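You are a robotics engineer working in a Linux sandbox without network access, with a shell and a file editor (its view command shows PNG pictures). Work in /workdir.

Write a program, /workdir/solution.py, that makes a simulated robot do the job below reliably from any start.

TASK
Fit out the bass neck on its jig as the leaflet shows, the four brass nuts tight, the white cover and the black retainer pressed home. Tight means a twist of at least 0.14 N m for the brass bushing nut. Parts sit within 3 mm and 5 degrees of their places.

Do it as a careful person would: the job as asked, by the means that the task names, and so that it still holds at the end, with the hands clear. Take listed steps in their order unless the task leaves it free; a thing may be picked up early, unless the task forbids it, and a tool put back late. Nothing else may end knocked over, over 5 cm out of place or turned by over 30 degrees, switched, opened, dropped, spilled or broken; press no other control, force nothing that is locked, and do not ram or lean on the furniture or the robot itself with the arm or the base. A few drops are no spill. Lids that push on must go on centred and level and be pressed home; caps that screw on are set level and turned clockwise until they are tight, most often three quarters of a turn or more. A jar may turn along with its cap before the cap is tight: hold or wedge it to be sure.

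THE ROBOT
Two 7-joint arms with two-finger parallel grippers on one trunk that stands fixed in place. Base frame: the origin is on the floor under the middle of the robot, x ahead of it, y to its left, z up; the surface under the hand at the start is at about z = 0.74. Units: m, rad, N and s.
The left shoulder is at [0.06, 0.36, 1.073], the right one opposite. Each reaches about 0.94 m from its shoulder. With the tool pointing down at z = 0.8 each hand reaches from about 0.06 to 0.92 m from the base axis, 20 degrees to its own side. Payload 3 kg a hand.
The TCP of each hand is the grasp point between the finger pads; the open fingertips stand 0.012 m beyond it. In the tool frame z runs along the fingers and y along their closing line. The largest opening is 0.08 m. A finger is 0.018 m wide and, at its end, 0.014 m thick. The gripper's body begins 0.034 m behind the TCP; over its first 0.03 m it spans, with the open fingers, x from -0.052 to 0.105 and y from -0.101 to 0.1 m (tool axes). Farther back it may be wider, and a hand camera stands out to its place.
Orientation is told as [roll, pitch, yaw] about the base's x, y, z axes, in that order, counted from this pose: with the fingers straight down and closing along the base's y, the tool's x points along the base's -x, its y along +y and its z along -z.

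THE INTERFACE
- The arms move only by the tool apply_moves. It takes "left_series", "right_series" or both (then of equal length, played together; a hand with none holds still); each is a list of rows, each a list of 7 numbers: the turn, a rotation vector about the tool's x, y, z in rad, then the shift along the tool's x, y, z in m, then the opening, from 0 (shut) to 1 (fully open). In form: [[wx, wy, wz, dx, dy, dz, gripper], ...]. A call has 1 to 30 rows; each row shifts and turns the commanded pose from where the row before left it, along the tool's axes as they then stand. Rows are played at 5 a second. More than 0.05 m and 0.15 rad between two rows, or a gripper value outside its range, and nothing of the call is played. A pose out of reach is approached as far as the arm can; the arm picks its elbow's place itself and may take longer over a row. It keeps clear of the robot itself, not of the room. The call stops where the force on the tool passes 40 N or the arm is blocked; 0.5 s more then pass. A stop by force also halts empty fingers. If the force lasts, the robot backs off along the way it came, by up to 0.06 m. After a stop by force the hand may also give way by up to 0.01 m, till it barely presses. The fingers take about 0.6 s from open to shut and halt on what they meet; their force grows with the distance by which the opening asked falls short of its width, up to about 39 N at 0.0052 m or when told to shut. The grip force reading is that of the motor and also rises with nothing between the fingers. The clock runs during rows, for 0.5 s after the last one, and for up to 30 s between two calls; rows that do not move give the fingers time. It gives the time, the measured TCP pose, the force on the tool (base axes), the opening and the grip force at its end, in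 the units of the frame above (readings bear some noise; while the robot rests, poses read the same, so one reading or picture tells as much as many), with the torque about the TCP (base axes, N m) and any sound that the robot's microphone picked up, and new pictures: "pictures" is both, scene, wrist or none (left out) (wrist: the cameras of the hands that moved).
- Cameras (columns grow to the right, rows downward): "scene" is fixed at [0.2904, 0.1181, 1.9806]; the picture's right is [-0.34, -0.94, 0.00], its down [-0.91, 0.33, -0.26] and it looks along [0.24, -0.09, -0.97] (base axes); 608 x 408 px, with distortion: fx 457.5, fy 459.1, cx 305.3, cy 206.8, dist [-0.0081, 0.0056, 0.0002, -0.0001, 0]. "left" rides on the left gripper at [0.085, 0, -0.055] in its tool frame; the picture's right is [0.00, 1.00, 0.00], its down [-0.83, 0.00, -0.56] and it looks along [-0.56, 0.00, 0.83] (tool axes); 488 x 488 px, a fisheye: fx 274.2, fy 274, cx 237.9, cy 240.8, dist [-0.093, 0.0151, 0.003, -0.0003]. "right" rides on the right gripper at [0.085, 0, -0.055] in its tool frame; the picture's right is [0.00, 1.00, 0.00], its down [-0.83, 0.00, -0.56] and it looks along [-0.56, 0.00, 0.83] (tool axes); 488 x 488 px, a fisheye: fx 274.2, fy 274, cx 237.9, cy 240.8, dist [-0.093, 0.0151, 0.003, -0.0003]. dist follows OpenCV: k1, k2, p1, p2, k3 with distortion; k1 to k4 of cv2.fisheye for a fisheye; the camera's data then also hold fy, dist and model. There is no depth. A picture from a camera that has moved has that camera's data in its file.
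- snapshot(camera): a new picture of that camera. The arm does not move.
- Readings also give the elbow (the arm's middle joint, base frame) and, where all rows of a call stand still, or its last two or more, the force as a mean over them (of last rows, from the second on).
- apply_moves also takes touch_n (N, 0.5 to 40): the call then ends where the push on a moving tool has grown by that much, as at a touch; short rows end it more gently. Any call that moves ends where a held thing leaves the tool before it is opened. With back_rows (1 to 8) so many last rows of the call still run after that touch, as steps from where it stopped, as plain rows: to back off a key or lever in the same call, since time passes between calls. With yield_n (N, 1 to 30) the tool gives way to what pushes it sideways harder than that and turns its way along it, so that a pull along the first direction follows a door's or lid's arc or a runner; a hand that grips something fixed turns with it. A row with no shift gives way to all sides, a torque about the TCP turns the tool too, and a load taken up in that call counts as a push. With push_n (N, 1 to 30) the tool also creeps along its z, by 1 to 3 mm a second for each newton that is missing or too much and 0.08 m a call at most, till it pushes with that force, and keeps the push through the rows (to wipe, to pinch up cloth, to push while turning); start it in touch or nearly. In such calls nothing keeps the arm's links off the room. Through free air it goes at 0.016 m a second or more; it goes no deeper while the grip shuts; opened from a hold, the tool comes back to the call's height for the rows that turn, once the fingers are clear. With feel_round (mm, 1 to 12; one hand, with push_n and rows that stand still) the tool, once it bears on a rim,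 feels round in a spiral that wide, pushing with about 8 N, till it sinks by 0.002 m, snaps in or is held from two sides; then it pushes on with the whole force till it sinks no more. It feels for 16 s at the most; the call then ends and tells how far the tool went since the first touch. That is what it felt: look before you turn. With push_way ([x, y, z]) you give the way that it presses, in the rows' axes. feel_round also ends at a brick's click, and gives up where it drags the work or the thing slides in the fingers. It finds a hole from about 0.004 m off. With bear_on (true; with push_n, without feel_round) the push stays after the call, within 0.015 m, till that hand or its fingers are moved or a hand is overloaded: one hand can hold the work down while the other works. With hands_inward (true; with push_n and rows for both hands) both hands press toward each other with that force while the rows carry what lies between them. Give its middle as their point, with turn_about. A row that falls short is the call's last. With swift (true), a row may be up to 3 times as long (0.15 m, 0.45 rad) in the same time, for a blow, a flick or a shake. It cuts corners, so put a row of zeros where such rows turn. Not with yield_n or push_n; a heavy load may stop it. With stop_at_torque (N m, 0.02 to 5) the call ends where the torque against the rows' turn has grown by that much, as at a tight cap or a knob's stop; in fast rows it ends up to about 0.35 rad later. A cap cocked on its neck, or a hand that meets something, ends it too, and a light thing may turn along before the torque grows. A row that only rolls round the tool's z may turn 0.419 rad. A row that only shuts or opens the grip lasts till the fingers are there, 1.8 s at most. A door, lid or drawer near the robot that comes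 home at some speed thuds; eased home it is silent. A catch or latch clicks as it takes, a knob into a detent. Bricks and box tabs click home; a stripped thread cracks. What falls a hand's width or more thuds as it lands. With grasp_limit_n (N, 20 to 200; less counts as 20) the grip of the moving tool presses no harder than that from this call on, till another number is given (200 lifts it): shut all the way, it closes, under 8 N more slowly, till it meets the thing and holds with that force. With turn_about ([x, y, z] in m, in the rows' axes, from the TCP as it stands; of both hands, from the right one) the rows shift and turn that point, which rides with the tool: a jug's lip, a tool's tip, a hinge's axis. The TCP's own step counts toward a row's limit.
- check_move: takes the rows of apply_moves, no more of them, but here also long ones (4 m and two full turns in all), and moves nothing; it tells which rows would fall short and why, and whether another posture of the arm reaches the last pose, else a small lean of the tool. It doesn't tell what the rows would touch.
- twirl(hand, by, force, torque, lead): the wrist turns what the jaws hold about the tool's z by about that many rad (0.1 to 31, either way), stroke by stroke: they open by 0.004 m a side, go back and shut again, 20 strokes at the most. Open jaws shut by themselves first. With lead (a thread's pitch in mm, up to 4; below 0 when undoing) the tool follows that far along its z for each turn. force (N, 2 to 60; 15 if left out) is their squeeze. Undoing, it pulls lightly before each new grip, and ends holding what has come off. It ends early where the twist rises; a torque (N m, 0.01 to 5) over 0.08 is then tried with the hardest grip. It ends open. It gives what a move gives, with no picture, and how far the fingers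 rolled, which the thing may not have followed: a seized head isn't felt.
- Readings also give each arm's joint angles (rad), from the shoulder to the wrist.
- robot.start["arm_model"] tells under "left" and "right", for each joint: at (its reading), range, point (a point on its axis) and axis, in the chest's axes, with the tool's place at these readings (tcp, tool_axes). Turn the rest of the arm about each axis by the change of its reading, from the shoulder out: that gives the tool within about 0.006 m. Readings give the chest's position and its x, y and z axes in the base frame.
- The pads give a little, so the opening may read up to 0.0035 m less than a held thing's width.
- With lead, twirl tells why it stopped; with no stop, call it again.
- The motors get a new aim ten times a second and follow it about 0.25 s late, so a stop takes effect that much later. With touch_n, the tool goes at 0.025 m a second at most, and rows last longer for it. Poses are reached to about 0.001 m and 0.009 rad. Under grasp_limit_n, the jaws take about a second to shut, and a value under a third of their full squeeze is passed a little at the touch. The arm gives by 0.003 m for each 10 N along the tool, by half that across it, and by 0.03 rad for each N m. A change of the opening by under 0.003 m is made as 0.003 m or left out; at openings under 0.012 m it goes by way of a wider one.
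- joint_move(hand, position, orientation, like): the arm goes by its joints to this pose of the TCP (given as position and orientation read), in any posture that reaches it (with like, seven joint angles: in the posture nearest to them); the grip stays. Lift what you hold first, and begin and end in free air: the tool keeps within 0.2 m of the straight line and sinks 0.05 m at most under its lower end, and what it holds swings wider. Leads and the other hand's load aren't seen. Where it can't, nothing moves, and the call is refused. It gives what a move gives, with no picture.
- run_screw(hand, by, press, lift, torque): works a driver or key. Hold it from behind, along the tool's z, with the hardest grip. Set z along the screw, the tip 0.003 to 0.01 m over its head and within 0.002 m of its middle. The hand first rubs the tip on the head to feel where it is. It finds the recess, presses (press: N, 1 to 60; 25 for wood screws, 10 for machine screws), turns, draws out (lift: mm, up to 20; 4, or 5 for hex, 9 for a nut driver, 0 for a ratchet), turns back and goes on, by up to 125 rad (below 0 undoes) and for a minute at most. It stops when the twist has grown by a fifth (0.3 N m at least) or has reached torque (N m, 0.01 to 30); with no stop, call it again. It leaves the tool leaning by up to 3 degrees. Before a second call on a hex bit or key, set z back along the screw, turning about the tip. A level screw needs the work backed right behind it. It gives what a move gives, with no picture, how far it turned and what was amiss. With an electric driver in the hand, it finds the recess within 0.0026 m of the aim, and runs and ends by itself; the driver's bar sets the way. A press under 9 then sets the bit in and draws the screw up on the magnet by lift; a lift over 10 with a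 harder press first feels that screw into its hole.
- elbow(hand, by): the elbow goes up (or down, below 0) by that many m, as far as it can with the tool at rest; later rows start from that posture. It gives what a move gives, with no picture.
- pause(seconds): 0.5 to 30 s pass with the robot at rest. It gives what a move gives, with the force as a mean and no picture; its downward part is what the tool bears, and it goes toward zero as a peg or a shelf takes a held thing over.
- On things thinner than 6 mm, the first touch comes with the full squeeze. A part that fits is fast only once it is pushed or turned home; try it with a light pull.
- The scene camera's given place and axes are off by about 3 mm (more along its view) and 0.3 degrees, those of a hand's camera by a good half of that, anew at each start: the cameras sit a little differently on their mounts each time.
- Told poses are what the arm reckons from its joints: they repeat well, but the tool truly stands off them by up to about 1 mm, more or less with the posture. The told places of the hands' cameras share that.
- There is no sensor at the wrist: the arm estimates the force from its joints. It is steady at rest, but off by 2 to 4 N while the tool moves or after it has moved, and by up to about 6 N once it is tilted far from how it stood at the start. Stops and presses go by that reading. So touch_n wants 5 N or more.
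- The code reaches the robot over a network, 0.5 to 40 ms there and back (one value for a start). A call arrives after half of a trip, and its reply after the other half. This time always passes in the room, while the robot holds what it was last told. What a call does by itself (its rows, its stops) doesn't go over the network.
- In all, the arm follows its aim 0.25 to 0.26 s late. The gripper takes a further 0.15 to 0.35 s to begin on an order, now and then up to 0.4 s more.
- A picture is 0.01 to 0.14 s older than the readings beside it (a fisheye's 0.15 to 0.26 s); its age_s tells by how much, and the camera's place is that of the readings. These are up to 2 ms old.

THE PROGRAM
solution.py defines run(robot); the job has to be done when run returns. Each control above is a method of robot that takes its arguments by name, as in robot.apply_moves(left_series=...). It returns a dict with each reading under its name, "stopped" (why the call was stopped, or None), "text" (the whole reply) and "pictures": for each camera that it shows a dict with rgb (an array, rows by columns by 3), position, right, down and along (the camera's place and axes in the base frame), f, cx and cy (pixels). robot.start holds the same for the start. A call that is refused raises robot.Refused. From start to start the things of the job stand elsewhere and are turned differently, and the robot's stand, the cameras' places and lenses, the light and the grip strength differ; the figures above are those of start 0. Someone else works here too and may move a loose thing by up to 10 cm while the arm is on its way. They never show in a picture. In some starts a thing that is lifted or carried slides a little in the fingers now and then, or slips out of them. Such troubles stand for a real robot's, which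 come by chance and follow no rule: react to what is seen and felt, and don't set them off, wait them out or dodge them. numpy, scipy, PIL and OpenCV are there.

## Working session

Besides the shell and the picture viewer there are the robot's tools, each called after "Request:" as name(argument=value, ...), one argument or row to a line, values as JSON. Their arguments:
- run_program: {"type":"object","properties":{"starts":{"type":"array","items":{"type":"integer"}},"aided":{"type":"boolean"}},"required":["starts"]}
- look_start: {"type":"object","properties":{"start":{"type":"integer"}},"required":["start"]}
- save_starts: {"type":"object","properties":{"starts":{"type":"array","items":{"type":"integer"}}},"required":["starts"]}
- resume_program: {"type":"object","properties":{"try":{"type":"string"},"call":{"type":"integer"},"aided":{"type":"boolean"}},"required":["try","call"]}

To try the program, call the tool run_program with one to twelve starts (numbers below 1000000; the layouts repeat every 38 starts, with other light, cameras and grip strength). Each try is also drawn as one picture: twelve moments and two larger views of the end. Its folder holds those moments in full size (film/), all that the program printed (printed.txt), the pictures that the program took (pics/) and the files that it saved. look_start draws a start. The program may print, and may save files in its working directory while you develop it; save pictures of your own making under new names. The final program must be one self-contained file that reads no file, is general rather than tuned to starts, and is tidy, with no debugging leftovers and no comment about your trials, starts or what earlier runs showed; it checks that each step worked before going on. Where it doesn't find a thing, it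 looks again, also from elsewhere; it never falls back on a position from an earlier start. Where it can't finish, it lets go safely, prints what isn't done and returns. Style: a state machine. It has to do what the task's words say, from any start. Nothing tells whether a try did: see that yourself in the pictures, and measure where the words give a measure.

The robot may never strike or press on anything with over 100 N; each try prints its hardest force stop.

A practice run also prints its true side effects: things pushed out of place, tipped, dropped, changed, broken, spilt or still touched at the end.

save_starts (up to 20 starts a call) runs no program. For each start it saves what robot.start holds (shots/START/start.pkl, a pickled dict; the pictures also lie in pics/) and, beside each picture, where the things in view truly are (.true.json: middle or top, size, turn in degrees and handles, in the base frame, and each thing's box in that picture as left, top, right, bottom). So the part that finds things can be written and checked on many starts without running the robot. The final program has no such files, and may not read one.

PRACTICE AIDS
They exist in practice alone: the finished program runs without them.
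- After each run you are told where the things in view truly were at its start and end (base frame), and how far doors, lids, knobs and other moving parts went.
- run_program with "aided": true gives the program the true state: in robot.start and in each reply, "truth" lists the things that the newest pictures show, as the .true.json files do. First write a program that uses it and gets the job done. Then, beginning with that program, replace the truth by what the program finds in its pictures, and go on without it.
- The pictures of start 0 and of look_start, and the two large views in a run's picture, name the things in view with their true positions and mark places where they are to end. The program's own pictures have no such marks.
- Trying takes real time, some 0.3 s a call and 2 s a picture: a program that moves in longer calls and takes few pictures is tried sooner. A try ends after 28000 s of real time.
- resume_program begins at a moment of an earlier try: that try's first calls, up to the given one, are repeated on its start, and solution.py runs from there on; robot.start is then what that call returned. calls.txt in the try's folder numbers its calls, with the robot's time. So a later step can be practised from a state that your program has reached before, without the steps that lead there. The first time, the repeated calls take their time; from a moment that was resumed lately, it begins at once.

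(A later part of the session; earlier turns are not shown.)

View /workdir/view/a.png

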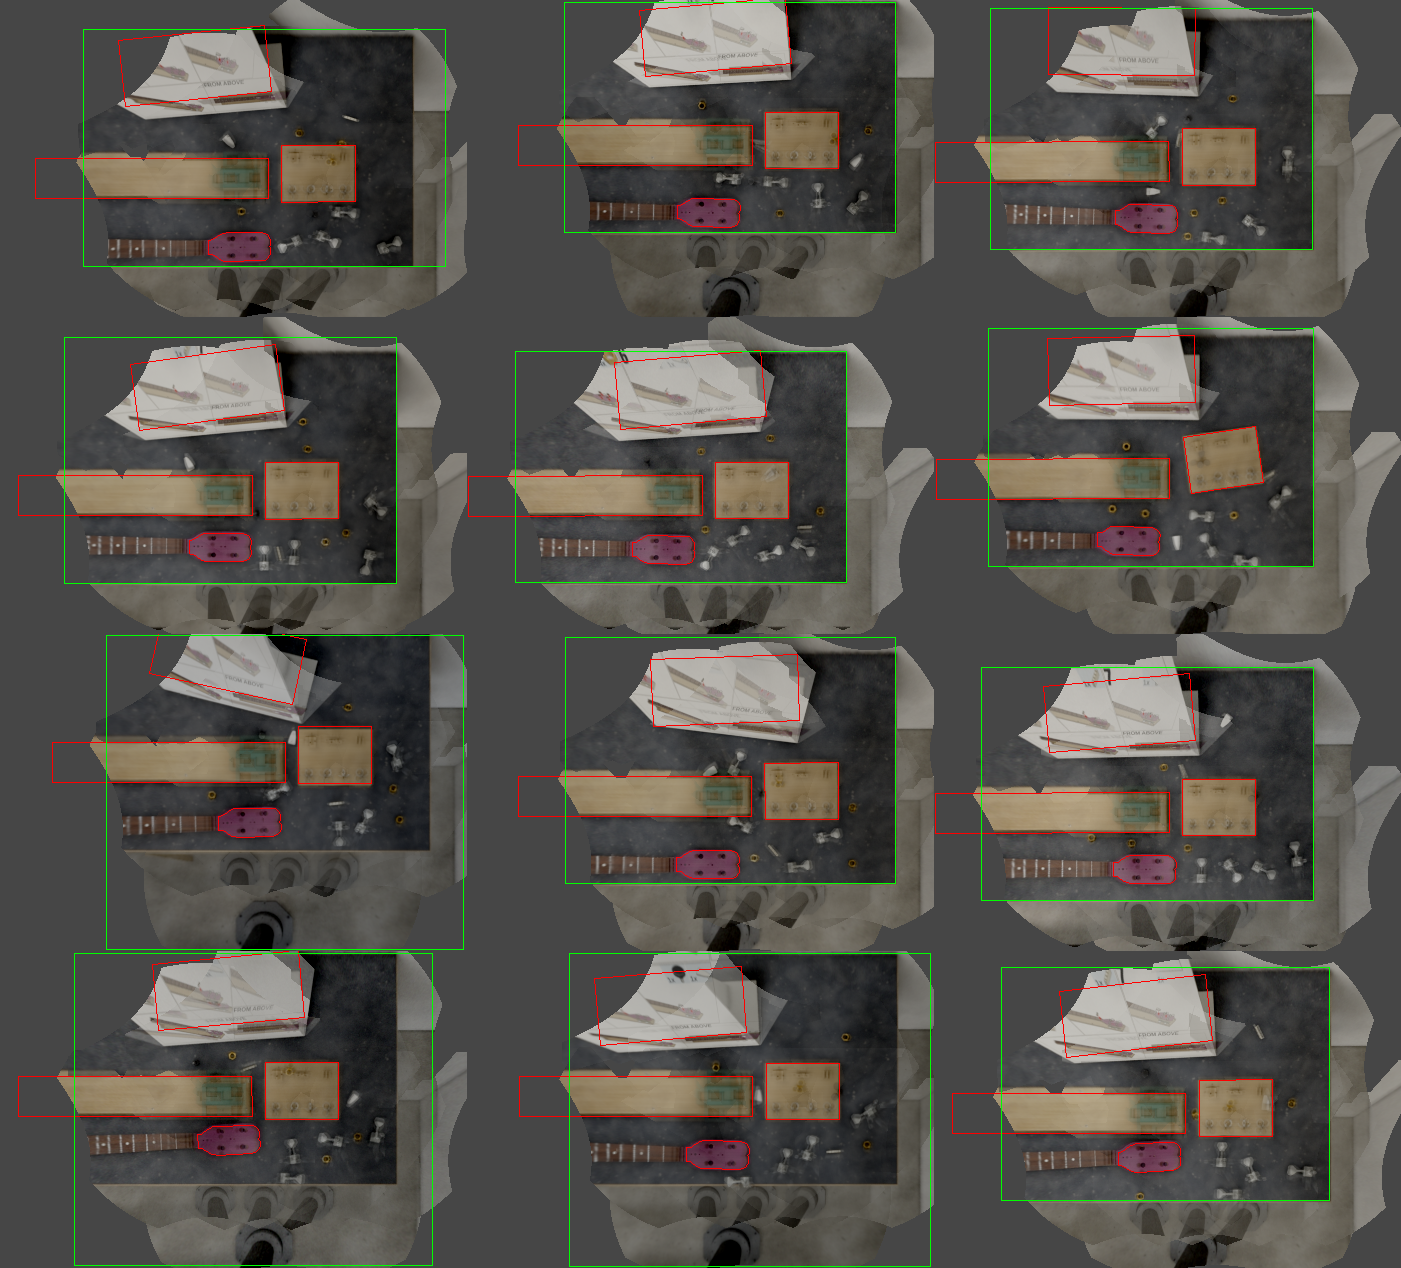

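```bash
cd /workdir && ls -la . src dev && cat src/a_geometry.py src/b_models.py
```

```text
.:
total 80
drwxr-xr-x 10 agent agent  4096 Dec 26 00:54 .
drwxr-xr-x 22 root  root   4096 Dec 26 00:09 ..
drwxr-xr-x  2 agent agent  4096 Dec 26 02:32 __pycache__
drwxr-xr-x  2 agent agent  4096 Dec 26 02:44 dev
drwxr-xr-x  2 agent agent  4096 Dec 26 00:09 pics
drwxr-xr-x 44 agent agent  4096 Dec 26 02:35 runs
drwxr-xr-x 42 agent agent  4096 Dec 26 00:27 shots
-rw-r--r--  1 agent agent 35856 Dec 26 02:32 solution.py
drwxr-xr-x  2 agent agent  4096 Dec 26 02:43 src
drwxr-xr-x  3 agent agent  4096 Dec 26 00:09 start0
drwxr-xr-x  2 agent agent  4096 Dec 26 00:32 view

dev:
total 248
drwxr-xr-x  2 agent agent 4096 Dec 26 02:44 .
drwxr-xr-x 10 agent agent 4096 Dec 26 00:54 ..
-rw-r--r--  1 agent agent 3508 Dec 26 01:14 G.pkl
-rwxr-xr-x  1 agent agent  259 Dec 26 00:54 build.sh
-rw-r--r--  1 agent agent  440 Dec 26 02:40 cal10.pkl
-rw-r--r--  1 agent agent  440 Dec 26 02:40 cal12.pkl
-rw-r--r--  1 agent agent  440 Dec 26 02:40 cal15.pkl
-rw-r--r--  1 agent agent  440 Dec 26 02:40 cal18.pkl
-rw-r--r--  1 agent agent  440 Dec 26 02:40 cal19.pkl
-rw-r--r--  1 agent agent  440 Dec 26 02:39 cal2.pkl
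-rw-r--r--  1 agent agent  440 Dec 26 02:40 cal20.pkl
-rw-r--r--  1 agent agent  440 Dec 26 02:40 cal21.pkl
-rw-r--r--  1 agent agent  440 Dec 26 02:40 cal24.pkl
-rw-r--r--  1 agent agent  440 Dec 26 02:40 cal25.pkl
-rw-r--r--  1 agent agent  440 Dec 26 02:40 cal32.pkl
-rw-r--r--  1 agent agent  440 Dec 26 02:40 cal9.pkl
-rw-r--r--  1 agent agent  196 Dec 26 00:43 cam9.pkl
-rw-r--r--  1 agent agent 1528 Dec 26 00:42 crop.py
-rw-r--r--  1 agent agent 1391 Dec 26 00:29 e1.py
-rw-r--r--  1 agent agent 2752 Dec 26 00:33 e2.py
-rw-r--r--  1 agent agent 1503 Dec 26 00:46 e3.py
-rw-r--r--  1 agent agent 4004 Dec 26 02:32 harness.py
-rw-r--r--  1 agent agent 4651 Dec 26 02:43 lib.py
-rw-r--r--  1 agent agent  877 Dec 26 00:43 m1.py
-rw-r--r--  1 agent agent  649 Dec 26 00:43 m2.py
-rw-r--r--  1 agent agent 3182 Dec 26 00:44 m3.py
-rw-r--r--  1 agent agent 1087 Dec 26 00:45 m4.py
-rw-r--r--  1 agent agent 1418 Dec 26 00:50 m5.py
-rw-r--r--  1 agent agent 1743 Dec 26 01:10 m6.py
-rw-r--r--  1 agent agent 1038 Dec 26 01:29 m7.py
-rw-r--r--  1 agent agent 1204 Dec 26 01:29 m8.py
-rw-r--r--  1 agent agent 1121 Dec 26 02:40 m9.py
-rw-r--r--  1 agent agent 4473 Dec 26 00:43 metro.py
-rw-r--r--  1 agent agent  776 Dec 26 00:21 mont.py
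-rw-r--r--  1 agent agent  695 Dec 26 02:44 st10.pkl
-rw-r--r--  1 agent agent  695 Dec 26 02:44 st12.pkl
-rw-r--r--  1 agent agent  695 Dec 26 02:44 st15.pkl
-rw-r--r--  1 agent agent  695 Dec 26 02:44 st18.pkl
-rw-r--r--  1 agent agent  695 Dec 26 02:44 st19.pkl
-rw-r--r--  1 agent agent  695 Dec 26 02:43 st2.pkl
-rw-r--r--  1 agent agent  695 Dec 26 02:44 st20.pkl
-rw-r--r--  1 agent agent  695 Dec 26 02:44 st21.pkl
-rw-r--r--  1 agent agent  695 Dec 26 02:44 st24.pkl
-rw-r--r--  1 agent agent  695 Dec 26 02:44 st25.pkl
-rw-r--r--  1 agent agent  695 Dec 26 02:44 st32.pkl
-rw-r--r--  1 agent agent  695 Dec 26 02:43 st9.pkl
-rw-r--r--  1 agent agent 1272 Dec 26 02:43 t1.py
-rw-r--r--  1 agent agent  603 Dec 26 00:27 tr.py
-rw-r--r--  1 agent agent  898 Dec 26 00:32 v.py
-rw-r--r--  1 agent agent 5552 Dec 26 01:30 x0.py
-rw-r--r--  1 agent agent  472 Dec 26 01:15 x1.py
-rw-r--r--  1 agent agent 1296 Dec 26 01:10 x2.py
-rw-r--r--  1 agent agent 2035 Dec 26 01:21 x3.py
-rw-r--r--  1 agent agent 2126 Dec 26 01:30 x4.py
-rw-r--r--  1 agent agent 2360 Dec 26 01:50 x5.py
-rw-r--r--  1 agent agent 4435 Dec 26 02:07 x6.py
-rw-r--r--  1 agent agent 2032 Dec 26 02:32 x7.py
-rw-r--r--  1 agent agent 3574 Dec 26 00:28 xlib.py

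src:
total 52
drwxr-xr-x  2 agent agent  4096 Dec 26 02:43 .
drwxr-xr-x 10 agent agent  4096 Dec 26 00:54 ..
-rw-r--r--  1 agent agent  7549 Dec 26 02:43 a_geometry.py
-rw-r--r--  1 agent agent  2882 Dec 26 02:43 b_models.py
-rw-r--r--  1 agent agent 10299 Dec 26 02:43 c_camera.py
-rw-r--r--  1 agent agent  6392 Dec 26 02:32 d_hand.py
-rw-r--r--  1 agent agent  8220 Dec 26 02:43 e_scene.py
import collections
import copy
import functools
import itertools
import math

import cv2
import numpy as np
from scipy import ndimage, optimize, spatial
from scipy.spatial.transform import Rotation

MM = 0.001
UP = np.array([0.0, 0.0, 1.0])
FINGERS_DOWN = np.diag([-1.0, 1.0, -1.0])


# ---------------------------------------------------------------- poses (4 x 4 matrices)

def turn(vector):
    return Rotation.from_rotvec(vector).as_matrix()


def turn_vector(matrix):
    return Rotation.from_matrix(matrix[:3, :3]).as_rotvec()


def pose(place=(0, 0, 0), axes=None, yaw=0.0):
    result = np.eye(4)
    result[:3, :3] = turn(UP * yaw) if axes is None else axes
    result[:3, 3] = place
    return result


def inverse(a):
    return pose(-a[:3, :3].T @ a[:3, 3], a[:3, :3].T)


def apply(a, points):
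    return np.asarray(points, float) @ a[:3, :3].T + a[:3, 3]


def shifted(a, by):
    return pose(a[:3, 3] + by, a[:3, :3])


def nudged(a, step):
    """The pose shifted by step[:3] and turned about its own origin by step[3:], both in outer axes."""
    return pose(a[:3, 3] + step[:3], turn(step[3:6]) @ a[:3, :3])


def step_between(a, b):
    """The step by which nudged() takes a to b."""
    return np.r_[b[:3, 3] - a[:3, 3], turn_vector(b[:3, :3] @ a[:3, :3].T)]


def gap(a, b):
    """Distance and angle between two poses."""
    return np.linalg.norm(a[:3, 3] - b[:3, 3]), np.linalg.norm(turn_vector(a[:3, :3].T @ b[:3, :3]))


def yaw_of(a):
    return math.atan2(a[1, 0] - a[0, 1], a[0, 0] + a[1, 1])


def tilt_of(a):
    return math.acos(np.clip(a[2, 2], -1, 1))


def wrap(angle, period=2 * math.pi):
    return (angle + period / 2) % period - period / 2


def unit(vector):
    return vector / (np.linalg.norm(vector, axis=-1, keepdims=True) + 1e-12)


def turn_onto(a, b):
    """The least turn that takes the direction a to the direction b."""
    axis = np.cross(a, b)
    if np.linalg.norm(axis) < 1e-6:
        axis = 1e-9 * unit(np.cross(a, [0.0, 1.0, 0.0] if abs(a[1]) < 0.9 else [1.0, 0.0, 0.0]))
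    return turn(axis / np.linalg.norm(axis) * math.atan2(np.linalg.norm(axis), a @ b))


def pointing(yaw=0.0, pitch=0.0):
    """Tool axes with the fingers down, leant by pitch about their closing line and turned by yaw."""
    return turn(UP * yaw) @ turn([0, pitch, 0]) @ FINGERS_DOWN


# ---------------------------------------------------------------- shapes (drawn in mm, kept in m)

def box(length, width, x=0.0, y=0.0):
    return np.array([[-1, -1], [1, -1], [1, 1], [-1, 1]]) * [length / 2, width / 2] + [x, y]


def disc(diameter, x=0.0, y=0.0, sides=24):
    angles = (np.arange(sides) + 0.5) * 2 * math.pi / sides
    return np.c_[np.cos(angles), np.sin(angles)] * diameter / 2 + [x, y]


def mirrored(half):
    """A counter-clockwise outline from its half with y > 0, given with falling x."""
    half = np.array(half, float)
    return np.vstack([half, half[::-1] * [1, -1]])


class Shape:
    """A rigid thing made of upright prisms (outline, bottom, top), less the pits sunk into it."""

    def __init__(self, solids, pits=(), cell=0.2, spacing=1.5, creases=True):
        self.cell = cell * MM
        prisms = [(np.asarray(o, float) * MM, a * MM, b * MM, sign)
                  for group, sign in ((solids, 1), (pits, -1)) for o, a, b in group]
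        self._paint(prisms)
        self._trace(prisms, spacing * MM)
        self.sharp = creases & ((self.face_a * self.face_b).sum(1) < 0.7)
        self.solids = [np.vstack([np.c_[o, np.full(len(o), z)] for z in (a, b)]) for o, a, b, sign in prisms if sign > 0]
        self.corners = np.vstack(self.solids)
        self.middle = (self.corners.min(0) + self.corners.max(0)) / 2
        self.radius = np.linalg.norm(self.corners - self.middle, axis=1).max()

    def _paint(self, prisms):
        """Maps of the lowest and highest material over each cell, a little smaller than the thing."""
        flat = np.vstack([p[0] for p in prisms])
        self.origin = flat.min(0) - 3 * self.cell
        size = np.ceil((flat.max(0) - self.origin) / self.cell).astype(int) + 4
        self.low, self.high = np.full(size, np.inf), np.full(size, -np.inf)
        for outline, bottom, top, sign in prisms:
            mask = np.zeros(size, np.uint8)
            cv2.fillPoly(mask, [np.round((outline - self.origin)[:, ::-1] / self.cell * 16).astype(np.int32)], 1, shift=4)
            inside = (cv2.erode if sign > 0 else cv2.dilate)(mask, np.ones((3, 3), np.uint8)) > 0
            if sign > 0:
                self.low[inside] = np.minimum(self.low[inside], bottom)
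                self.high[inside] = np.maximum(self.high[inside], top)
            else:
                self.high[inside] = np.minimum(self.high[inside], bottom)

    def _trace(self, prisms, spacing):
        """Points along every edge, each with its direction and the normals of the two faces that meet there."""
        rows = []
        for index, (outline, bottom, top, sign) in enumerate(prisms):
            sides = np.c_[np.roll(outline, -1, 0) - outline, np.zeros(len(outline))]
            normals = sign * np.cross(unit(sides), UP)
            for k, (corner, side, normal) in enumerate(zip(outline, sides, normals)):
                count = max(1, int(np.linalg.norm(side) / spacing + 0.137))
                for share in (np.arange(count) + 0.5) / count:
                    place = np.r_[corner, 0] + share * side
                    rows.append((place + UP * top, unit(side), normal, UP, index))
                    rows.append((place + UP * bottom, unit(side), normal, -sign * UP, index))
                count = int((top - bottom) / spacing + 0.137) if sign > 0 else 0
                for share in (np.arange(count) + 0.5) / count:
                    rows.append((np.r_[corner, bottom + share * (top - bottom)], UP, normal, normals[k - 1], index))
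        self.points, self.ways, self.face_a, self.face_b, self.owner = (np.array(c) for c in zip(*rows))

    def holds(self, points):
        """Which of these points (own frame) lie in the material."""
        index = np.rint((points[..., :2] - self.origin) / self.cell).astype(int)
        i, j = np.clip(index[..., 0], 0, self.low.shape[0] - 1), np.clip(index[..., 1], 0, self.low.shape[1] - 1)
        return (points[..., 2] > self.low[i, j] + 0.1 * MM) & (points[..., 2] < self.high[i, j] - 0.1 * MM)

    def filling(self, count):
        """Points spread evenly through the material."""
        points = np.random.default_rng(0).uniform(self.corners.min(0), self.corners.max(0), (40 * count, 3))
        return points[self.holds(points)][:count]

    def hides(self, points, eye):
        """Which of these points the thing hides from the eye (all in its own frame)."""
        ways = unit(eye - points)
        entry = np.maximum(((self.middle - points) * ways).sum(1) - self.radius, 0)
        steps = np.r_[np.arange(0.5, 6, 0.5), np.arange(6, 30, 1.0), np.arange(30, 80, 2.0)] * MM
        steps = steps[steps < 2 * self.radius]
        return self.holds(points[:, None] + ways[:, None] * (entry[:, None] + steps)[..., None]).any(1)

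    def seen_from(self, eye):
        """Indices of the edge points that show, and whether each lies on an outline rather than a crease."""
        sight = eye - self.points
        front_a, front_b = (sight * self.face_a).sum(1) > 0, (sight * self.face_b).sum(1) > 0
        outline = front_a != front_b
        index = np.nonzero(outline | (front_a & front_b & self.sharp))[0]
        index = index[~self.hides(self.points[index], eye)]
        return index, outline[index]


# ---------------------------------------------------------------- the kit

TABLE = 0.740
PLATE_TOP = TABLE + 35.5 * MM
POCKET_FLOOR = TABLE + 30 * MM
HEAD_TOP = TABLE + 58 * MM
BOARD_TOP = TABLE + 8 * MM
POSTS = [(32.5, 24), (32.5, -24), (-32.5, 24), (-32.5, -24)]

# Jig and neck: the origin lies between the four posts, on the top face; x points to the headstock's tip.
PLATE = Shape([(box(115, 90), -5.5, 0)], [(box(28.6, 25.6, x, y), -5.5, 0) for x, y in POSTS], cell=0.3, spacing=3)
HEADSTOCK = mirrored([(76, 0.1), (78.4, 4.5), (80, 11), (80, 19.4), (77.3, 27.7), (71.3, 35.5), (63.7, 40), (53, 42.2),
                      (-50, 42.5), (-57.6, 42.1), (-65.2, 40), (-72.8, 36.2), (-80.3, 31.5), (-87.9, 25.8),
                      (-94, 22.1), (-101.6, 20.8), (-106.9, 20.6)])
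SLOT_X, SLOT_FLOOR, COVER_X = -115.1, 5.2, -76.9
HEAD = Shape([(HEADSTOCK, -14, 0), (box(4.7, 40.4, SLOT_X + 5.3), 0, 10.7),
              (mirrored([(-107.5, 20.2), (-200, 21.9)]), 2, SLOT_FLOOR), (mirrored([(SLOT_X - 3, 20.3), (-200, 21.9)]), 2, 10.7)],
             [(disc(14.8, x, y), -14, 0) for x, y in POSTS] + [(disc(5.7, sides=12), -8, 0), (disc(7.4, COVER_X, sides=12), -0.5, 0)]
             + [(disc(3.7, COVER_X + x, sides=8), -8, 0) for x in (-11.1, 11.1)], cell=0.3, spacing=2)
NECK = Shape([(HEADSTOCK, -14, 0), (mirrored([(-107.5, 20.2), (-667, 30.5)]), -14, 12)], cell=1, spacing=6)
JIG_BASE = Shape([(box(700, 120, -272.5), -35.5, -18)], cell=2, spacing=50)
CRADLE = Shape([(box(32, 86, -590), -18, 30)], cell=2, spacing=50)

# The parts board: the origin lies in the middle of its top face. The leaflet's lies at the right end of its foot.
BOARD = Shape([(box(219.7, 169.6), -8, 0), (box(30, 30, -70, 52), 0, 11.5), (box(36, 11, 0, 52), 0, 8)]
              + [(box(4.5, 24, x, 52), 0, 5) for x in (65.5, 75.5)] + [(box(9, 29, x, -55), 0, 8) for x in (-78, -26, 26, 78)],
              cell=0.5, spacing=4)
LEAFLET = Shape([(box(440, 200 - 0.4 * z, -215, 100 + 0.2 * z), 0, z + 10) for z in range(0, 290, 10)], cell=10, spacing=500)

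# Loose parts: the origin lies on the main axis, at the bottom.
MACHINE_HEAD = Shape([(box(23.7, 26.8), 0, 12.4), (disc(13.8), 12.4, 35.2), (disc(9.2), 35.2, 52.3),
                      (box(22, 3.8, 22.5), 7.2, 10), (mirrored([(57.4, 10.2), (51, 14), (46, 14), (33.4, 5)]), 7.3, 10.2)],
                     creases=False)
WASHER = Shape([(disc(22.6, sides=36), 0, 1.5)], [(disc(14.7), 0, 1.5)])
NUT = Shape([(disc(19 / math.cos(math.pi / 6), sides=6), 0, 8)], [(disc(14), 0, 8)], spacing=1.2)
BONE = Shape([(box(40, 5), 0, 11.2)], spacing=1.2)
COVER = Shape([(mirrored([(20, 2.6), (18.5, 4.4), (2, 8.9), (-17.5, 10.65), (-19.6, 9)]), 6.6, 10)]
              + [(disc(3.2, x, sides=8), 0, 6.6) for x in (-11, 11)], spacing=1.2)
RETAINER = Shape([(disc(5, sides=16), 0, 8), (disc(9.5), 8, 14), (disc(18.8, sides=32), 14, 20)], spacing=1.2)
```

```bash
cd /workdir && cat src/c_camera.py src/d_hand.py
```

```text
# ---------------------------------------------------------------- pictures

CAMERA_SEAT = pose([0.085, 0, -0.055], np.c_[[0, 1, 0], unit(np.array([-0.125, 0, -0.085])), unit(np.array([-0.085, 0, 0.125]))])


def finger_boxes(width):
    """The pads and the upper fingers as (low, high) corners in the tool's frame."""
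    half = width / 2 / MM
    one = np.array([((-9, half, -8), (9, half + 14, 12)), ((-10, half + 5, -16), (10, half + 20, -8)),
                    ((-10.5, half + 8, -34), (10.5, half + 27, -16))])
    return np.vstack([one, np.sort(one * [1, -1, 1], 1)]) * MM


# The palm, the box on its back, the camera and the wrist.
BODY_BOXES = np.array([((-19, -102, -105), (19, 102, -34)), ((-52, -17, -81), (-19, 17, -45)),
                       ((72, -14, -85), (107, 14, -50)), ((-48, -48, -210), (48, 48, -100))]) * MM


class Picture:
    """A picture of a hand's camera, with the camera's and the tool's place when it was taken."""

    def __init__(self, shot, width, mount, tint):
        self.rgb, self.tint = shot["rgb"].astype(np.float32), tint
        self.focal, self.centre = np.array([shot["f"], shot["fy"]]), np.array([shot["cx"], shot["cy"]])
        self.bend = np.array(shot["dist"], float)
        axes = Rotation.from_matrix(np.c_[shot["right"], shot["down"], shot["along"]]).as_matrix()
        self.told = pose(shot["position"], axes)
        self.place, self.tool, self.width = self.told @ mount, self.told @ inverse(CAMERA_SEAT), width

    @property
    def eye(self):
        return self.place[:3, 3]

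    def tones(self):
        """Lightness, warmth and greenness of each pixel, as logarithms, with the table's grey at zero."""
        levels = np.log((cv2.GaussianBlur(self.rgb, (0, 0), 0.7) + 10) / self.tint).astype(np.float32)
        return cv2.transform(levels, np.array([[1 / 3, 1 / 3, 1 / 3], [1, 0, -1], [-0.5, 1, -0.5]]))

    def edge_maps(self):
        """For eight directions of the normal, how clear an edge lies near each pixel."""
        smooth = cv2.GaussianBlur(self.rgb, (0, 0), 0.8)
        across, down = (cv2.Sobel(smooth, cv2.CV_32F, k, 1 - k) / 8 for k in (1, 0))
        uu, vv, uv = (across ** 2).sum(2), (down ** 2).sum(2), (across * down).sum(2)
        angle, power = 0.5 * np.arctan2(2 * uv, uu - vv), np.hypot(uu - vv, 2 * uv)
        clear = power / (power + (2 + 0.04 * smooth.mean(2)) ** 2)
        clear *= power / (cv2.dilate(power, np.ones((3, 3), np.uint8)) + 1e-6)
        maps = [cv2.dilate(clear * np.cos(angle - k * math.pi / 8) ** 6, np.ones((3, 3), np.uint8)) for k in range(8)]
        return np.array([cv2.GaussianBlur(one, (0, 0), 0.9) for one in maps])

    def from_tool(self):
        """The same picture with all places given in the tool's frame."""
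        other = copy.copy(self)
        other.place, other.tool = inverse(self.tool) @ self.place, np.eye(4)
        return other

    def project(self, points):
        local = (points - self.eye) @ self.place[:3, :3]
        radius = np.hypot(local[..., 0], local[..., 1]) + 1e-12
        angle = np.arctan2(radius, local[..., 2])
        bent = angle * np.polyval(np.r_[self.bend[::-1], 1], np.minimum(angle, 1.3) ** 2)
        return local[..., :2] * (bent / radius)[..., None] * self.focal + self.centre

    def rays(self, pixels):
        flat = (np.asarray(pixels, float) - self.centre) / self.focal
        bent = np.linalg.norm(flat, axis=-1, keepdims=True) + 1e-12
        angles = np.linspace(0, 1.5, 600)
        angle = np.interp(bent, angles * np.polyval(np.r_[self.bend[::-1], 1], np.minimum(angles, 1.3) ** 2), angles)
        return np.concatenate([flat / bent * np.sin(angle), np.cos(angle)], -1) @ self.place[:3, :3].T

    def on_level(self, pixels, height):
        rays = self.rays(pixels)
        return self.eye + rays * (height - self.eye[2]) / np.minimum(rays[..., 2:], -1e-3)

    def sample(self, pixels, image=None, how=cv2.INTER_LINEAR):
        pixels = np.asarray(pixels, np.float32)
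        count = pixels.size // 2
        table = np.resize(pixels, (-(-count // 1024), 1024, 2))
        image = self.rgb if image is None else image
        values = cv2.remap(image, table, None, how, borderMode=cv2.BORDER_REPLICATE)
        return values.reshape((-1,) + image.shape[2:])[:count].reshape(pixels.shape[:-1] + image.shape[2:])

    def shows(self, points, pixels=None):
        """Which points lie in the picture and are not hidden by the hand."""
        pixels = self.project(points) if pixels is None else pixels
        size = np.array(self.rgb.shape[1::-1])
        seen = (pixels > 5).all(-1) & (pixels < size - 6).all(-1) & (np.linalg.norm(pixels - self.centre, axis=-1) < 265)
        back = inverse(self.tool)
        eye = apply(back, self.eye)
        rate = 1 / (apply(back, points) - eye + 1e-12)
        for low, high in [*finger_boxes(self.width), BODY_BOXES[0]]:
            a, b = (low - 1.2 * MM - eye) * rate, (high + 1.2 * MM - eye) * rate
            enter, leave = np.minimum(a, b).max(-1), np.maximum(a, b).min(-1)
            seen &= ~((enter < leave) & (enter < 1) & (leave > 0))
        return seen


# ---------------------------------------------------------------- fitting a shape's edges to pictures

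def visible_edges(shape, place, picture, blockers=()):
    """Edge points of the placed shape that show: their indices, pixels and normals in the picture."""
    index, _ = shape.seen_from(apply(inverse(place), picture.eye))
    points = apply(place, shape.points[index])
    pixels = picture.project(points)
    seen = picture.shows(points, pixels)
    for other, there in blockers:
        back = inverse(there)
        seen &= ~other.hides(apply(back, points), apply(back, picture.eye))
    index, pixels = index[seen], pixels[seen]
    along = unit(picture.project(apply(place, shape.points[index] + 0.1 * MM * shape.ways[index])) - pixels)
    return index, pixels, along[:, ::-1] * [1, -1]


def nearest_edges(picture, pixels, normals, reach):
    """How far along each normal the best edge lies (pixels), and how clear it is (0 to 1)."""
    steps = np.arange(-reach - 1, reach + 1.01, 0.5)
    lanes = np.array([-1, 0, 1])[:, None] * (normals[:, ::-1] * [1, -1])[:, None, None]
    spots = pixels[:, None, None] + steps[:, None, None] * normals[:, None, None] + lanes
    colours = picture.sample(spots, how=cv2.INTER_CUBIC).mean(2)
    slope = np.linalg.norm(colours[:, 2:] - colours[:, :-2], axis=2)
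    peak = np.zeros(slope.shape, bool)
    peak[:, 1:-1] = (slope[:, 1:-1] >= slope[:, 2:]) & (slope[:, 1:-1] >= slope[:, :-2])
    floor = 2.5 + 0.04 * colours.mean((1, 2))
    worth = peak * np.sqrt(slope) * np.exp(-(steps[1:-1] / reach) ** 2)
    row, best = np.arange(len(pixels)), np.clip(worth.argmax(1), 1, len(steps) - 4)
    before, top, after = (slope[row, best + k] for k in (-1, 0, 1))
    offset = steps[best + 1] + 0.25 * np.clip((before - after) / np.minimum(before - 2 * top + after, -1e-6), -2, 2)
    return offset, peak[row, best] * top ** 2 / (top ** 2 + floor ** 2)


Fit = collections.namedtuple("Fit", "place support count firmness")


def fit(shape, guess, pictures, slack, reaches=(5, 3, 2, 1.5), blockers=()):
    """Moves the shape from the guess till its edges lie on those of the pictures.

    slack tells how far each of the six parts of a step may plausibly go. The result's support is the share of
    the visible edges that were found, its firmness the information that the pictures give about the step.
    """
    place, prior = guess, np.diag(1 / np.maximum(slack, 1e-6) ** 2)
    support, count, firmness = 0.0, 0, np.zeros((6, 6))
    for reach in reaches:
        found = []
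        for picture in pictures:
            index, pixels, normals = visible_edges(shape, place, picture, blockers)
            if len(index):
                offset, clear = nearest_edges(picture, pixels, normals, reach)
                points = apply(place, shape.points[index])
                pull = np.stack([((picture.project(points + 1e-5 * axis) - pixels) * normals).sum(1) / 1e-5
                                 for axis in np.eye(3)], 1)
                found.append((np.c_[pull, np.cross(points - place[:3, 3], pull)], offset, clear))
        if not found:
            return Fit(place, 0.0, 0, firmness)
        rates, offset, clear = (np.concatenate(part) for part in zip(*found))
        drift, step = step_between(guess, place), np.zeros(6)
        for width in (reach, 0.5 * reach, 0.3 * reach, 0.3 * reach):
            weight = clear / (1 + ((offset - rates @ step) / width) ** 2)
            firmness = rates.T @ (weight[:, None] * rates)
            step = np.linalg.solve(firmness + prior, rates.T @ (weight * offset) - prior @ drift)
        place = nudged(place, step)
        support, count = float(np.mean(clear * np.exp(-((offset - rates @ step) / 0.9) ** 2))), len(offset)
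    return Fit(place, support, count, firmness)


def slack(flat=0.0, height=0.0, lean=0.0, spin=0.0):
    """Plausible errors, in mm and degrees, as the six parts of a step."""
    return np.r_[np.array([flat, flat, height]) * MM, np.radians([lean, lean, spin])]


def calibrate(pictures, guess):
    """The plate's pose and the camera's true seat on its mount, from one hand's pictures of the plate."""
    posture = np.diag(slack(0.4, 0.4, 0.08, 0.08) ** 2)
    sightings = []
    for picture in pictures:
        seen = fit(PLATE, guess, [picture], slack(4, 3, 0.5, 2), (9, 7, 5, 3, 2, 1.5, 1.5))
        if seen.support > 0.35 and seen.count > 60:
            firmness = seen.firmness @ np.linalg.inv(np.eye(6) + posture @ seen.firmness)
            root = np.linalg.cholesky((firmness + firmness.T) / 2 + 1e-6 * np.eye(6)).T
            sightings.append((picture.told, inverse(picture.place) @ seen.place, root))
    if len(sightings) < 3:
        return None

    def unpack(x):
        return nudged(guess, np.r_[x[:2], 0, 0, 0, x[2]]), nudged(np.eye(4), x[3:])

    def misfit(x):
        plate, mount = unpack(x)
        parts = [root @ step_between(plate, told @ mount @ relative) for told, relative, root in sightings]
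        return np.concatenate(parts + [x[3:] / slack(2, 2, 0.25, 0.25)])

    return unpack(optimize.least_squares(misfit, np.zeros(9), x_scale=MM, loss="soft_l1").x)


# ---------------------------------------------------------------- the robot

class Trouble(Exception):
    """A step did not work out."""


class Rig:
    """The robot with its two hands and its newest readings."""

    def __init__(self, robot):
        self.robot, self.reading = robot, robot.start
        self.left, self.right = Hand(self, "left"), Hand(self, "right")
        self.hands = (self.right, self.left)

    def other(self, hand):
        return self.left if hand is self.right else self.right

    def play(self, series, pictures="none", **options):
        """Plays each hand's rows; tells whether they ran to their end."""
        length = max(len(rows) for rows in series.values())
        for first in range(0, length, 30):
            last = min(first + 30, length)
            parts = {hand.side + "_series": (rows + [[0.0] * 6 + rows[-1][6:]] * length)[first:last]
                     for hand, rows in series.items()}
            self.reading = self.robot.apply_moves(pictures=pictures if last == length else "none", **parts, **options)
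            if self.reading["stopped"]:
                for hand in series:
                    hand.aim = hand.pose
                return False
        return True

    def go(self, targets, speed=0.24, rest=0, **options):
        """Moves the hands to their targets together; tells whether they got there without a stop."""
        count = max(hand.rows_needed(hand.aim, target, speed) for hand, target in targets.items())
        series = {hand: hand.rows(hand.aim, target, count) + [hand.row()] * rest for hand, target in targets.items()}
        return self.play(series, **options) and all([hand.arrive(target) for hand, target in targets.items()])


class Hand:
    """One arm with its gripper and camera. aim is the pose that its motors are taken to aim at."""

    def __init__(self, rig, side):
        self.rig, self.side, self.sign = rig, side, 1 if side == "left" else -1
        self.shoulder = np.array([0.06, 0.36 * self.sign, 1.073])
        self.mount, self.bias = np.eye(4), np.zeros(6)
        self.aim, self.opening = self.pose, self.width

    def read(self, name):
        return self.rig.reading[f"{self.side}_{name}"]

    @property
    def pose(self):
        axes = Rotation.from_euler("xyz", self.read("orientation")).as_matrix() @ FINGERS_DOWN
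        return nudged(pose(self.read("position"), axes), self.bias)

    @property
    def width(self):
        return self.read("width")

    def bearing(self, place):
        return math.atan2(place[1] - self.shoulder[1], place[0] - self.shoulder[0])

    def wrist(self, tool):
        """How far the last joint stands from the middle of its range at this pose."""
        return wrap(yaw_of(tool[:3, :3] @ FINGERS_DOWN) - self.bearing(tool[:3, 3]) + self.sign * math.pi / 4)

    def spare_reach(self, tool):
        """How much farther the arm could stretch at this pose."""
        arm = tool[:3, 3] - 0.21 * tool[:3, 2] - self.shoulder
        along = arm @ tool[:3, 2]
        return 0.719 - math.hypot(along, np.linalg.norm(arm - along * tool[:3, 2]) - 0.088)

    def swing(self, start, end):
        """The turn from one pose to the other: about the vertical, the way that the wrist allows, and the rest."""
        yaw = self.wrist(end) - self.wrist(start) + self.bearing(end[:3, 3]) - self.bearing(start[:3, 3])
        return yaw, turn_vector(start[:3, :3].T @ turn(-UP * yaw) @ end[:3, :3])

    def rows_needed(self, start, end, speed):
        yaw, rest = self.swing(start, end)
        return max(1, math.ceil(gap(start, end)[0] * 5 / speed), math.ceil((abs(yaw) + np.linalg.norm(rest)) / 0.145))

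    def row(self, roll=0.0, ahead=0.0):
        return [0.0, 0.0, roll, 0.0, 0.0, ahead, float(np.clip(self.opening / 0.08, 0, 1))]

    def rows(self, start, end, count):
        yaw, rest = self.swing(start, end)
        poses = [pose(start[:3, 3] + share * (end - start)[:3, 3], turn(UP * yaw * share) @ start[:3, :3] @ turn(rest * share))
                 for share in np.linspace(0, 1, count + 1)]
        steps = [inverse(a) @ b for a, b in zip(poses, poses[1:])]
        return [turn_vector(step).tolist() + step[:3, 3].tolist() + self.row()[6:] for step in steps]

    def arrive(self, target):
        """Takes in where the tool has come to rest; tells whether that is at the target."""
        far, turned = gap(self.pose, target)
        near = far < 8 * MM and turned < 0.08
        self.aim = nudged(target, 0.4 * step_between(target, self.pose)) if near else self.pose
        return near

    def go(self, target, speed=0.24, **options):
        return self.rig.go({self: target}, speed, **options)

    def follow(self, stations, speed=0.24, rest=0, **options):
        """Moves through several poses in one go, with a short halt at each corner."""
        rows = []
        for start, end in zip([self.aim] + stations, stations):
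            rows += [self.row()] * bool(rows) + self.rows(start, end, self.rows_needed(start, end, speed))
        return self.rig.play({self: rows + [self.row()] * rest}, **options) and self.arrive(stations[-1])

    def land(self, target, tolerance):
        """Comes to the target, anew if need be, till the tool stands within the tolerance sideways."""
        self.go(target, 0.1, rest=1)
        for _ in range(6):
            miss = step_between(target, self.pose)
            if np.linalg.norm(miss[:2]) < tolerance and np.linalg.norm(miss[3:]) < 0.012:
                break
            self.follow([shifted(target, np.array([2, 2, 3]) * MM), target], rest=1)

    def set_opening(self, width, **options):
        self.opening = width
        return self.rig.play({self: [self.row()]}, **options)

    def look(self):
        """A picture of the hand's camera, whose told place also shows how far the tool's reading is off."""
        self.rig.play({self: [self.row()]}, pictures="wrist")
        picture = Picture(self.rig.reading["pictures"][self.side], self.width, self.mount)
        change = step_between(self.pose, picture.tool)
        self.bias, self.aim = self.bias + change, nudged(self.aim, change)
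        return picture


def camera_on(spot, distance, yaw=0.0, pitch=0.0):
    """The tool's pose at which its camera looks straight at the spot."""
    axes = pointing(yaw, pitch)
    return pose(spot - axes @ (CAMERA_SEAT[:3, 3] + distance * CAMERA_SEAT[:3, 2]), axes)
```

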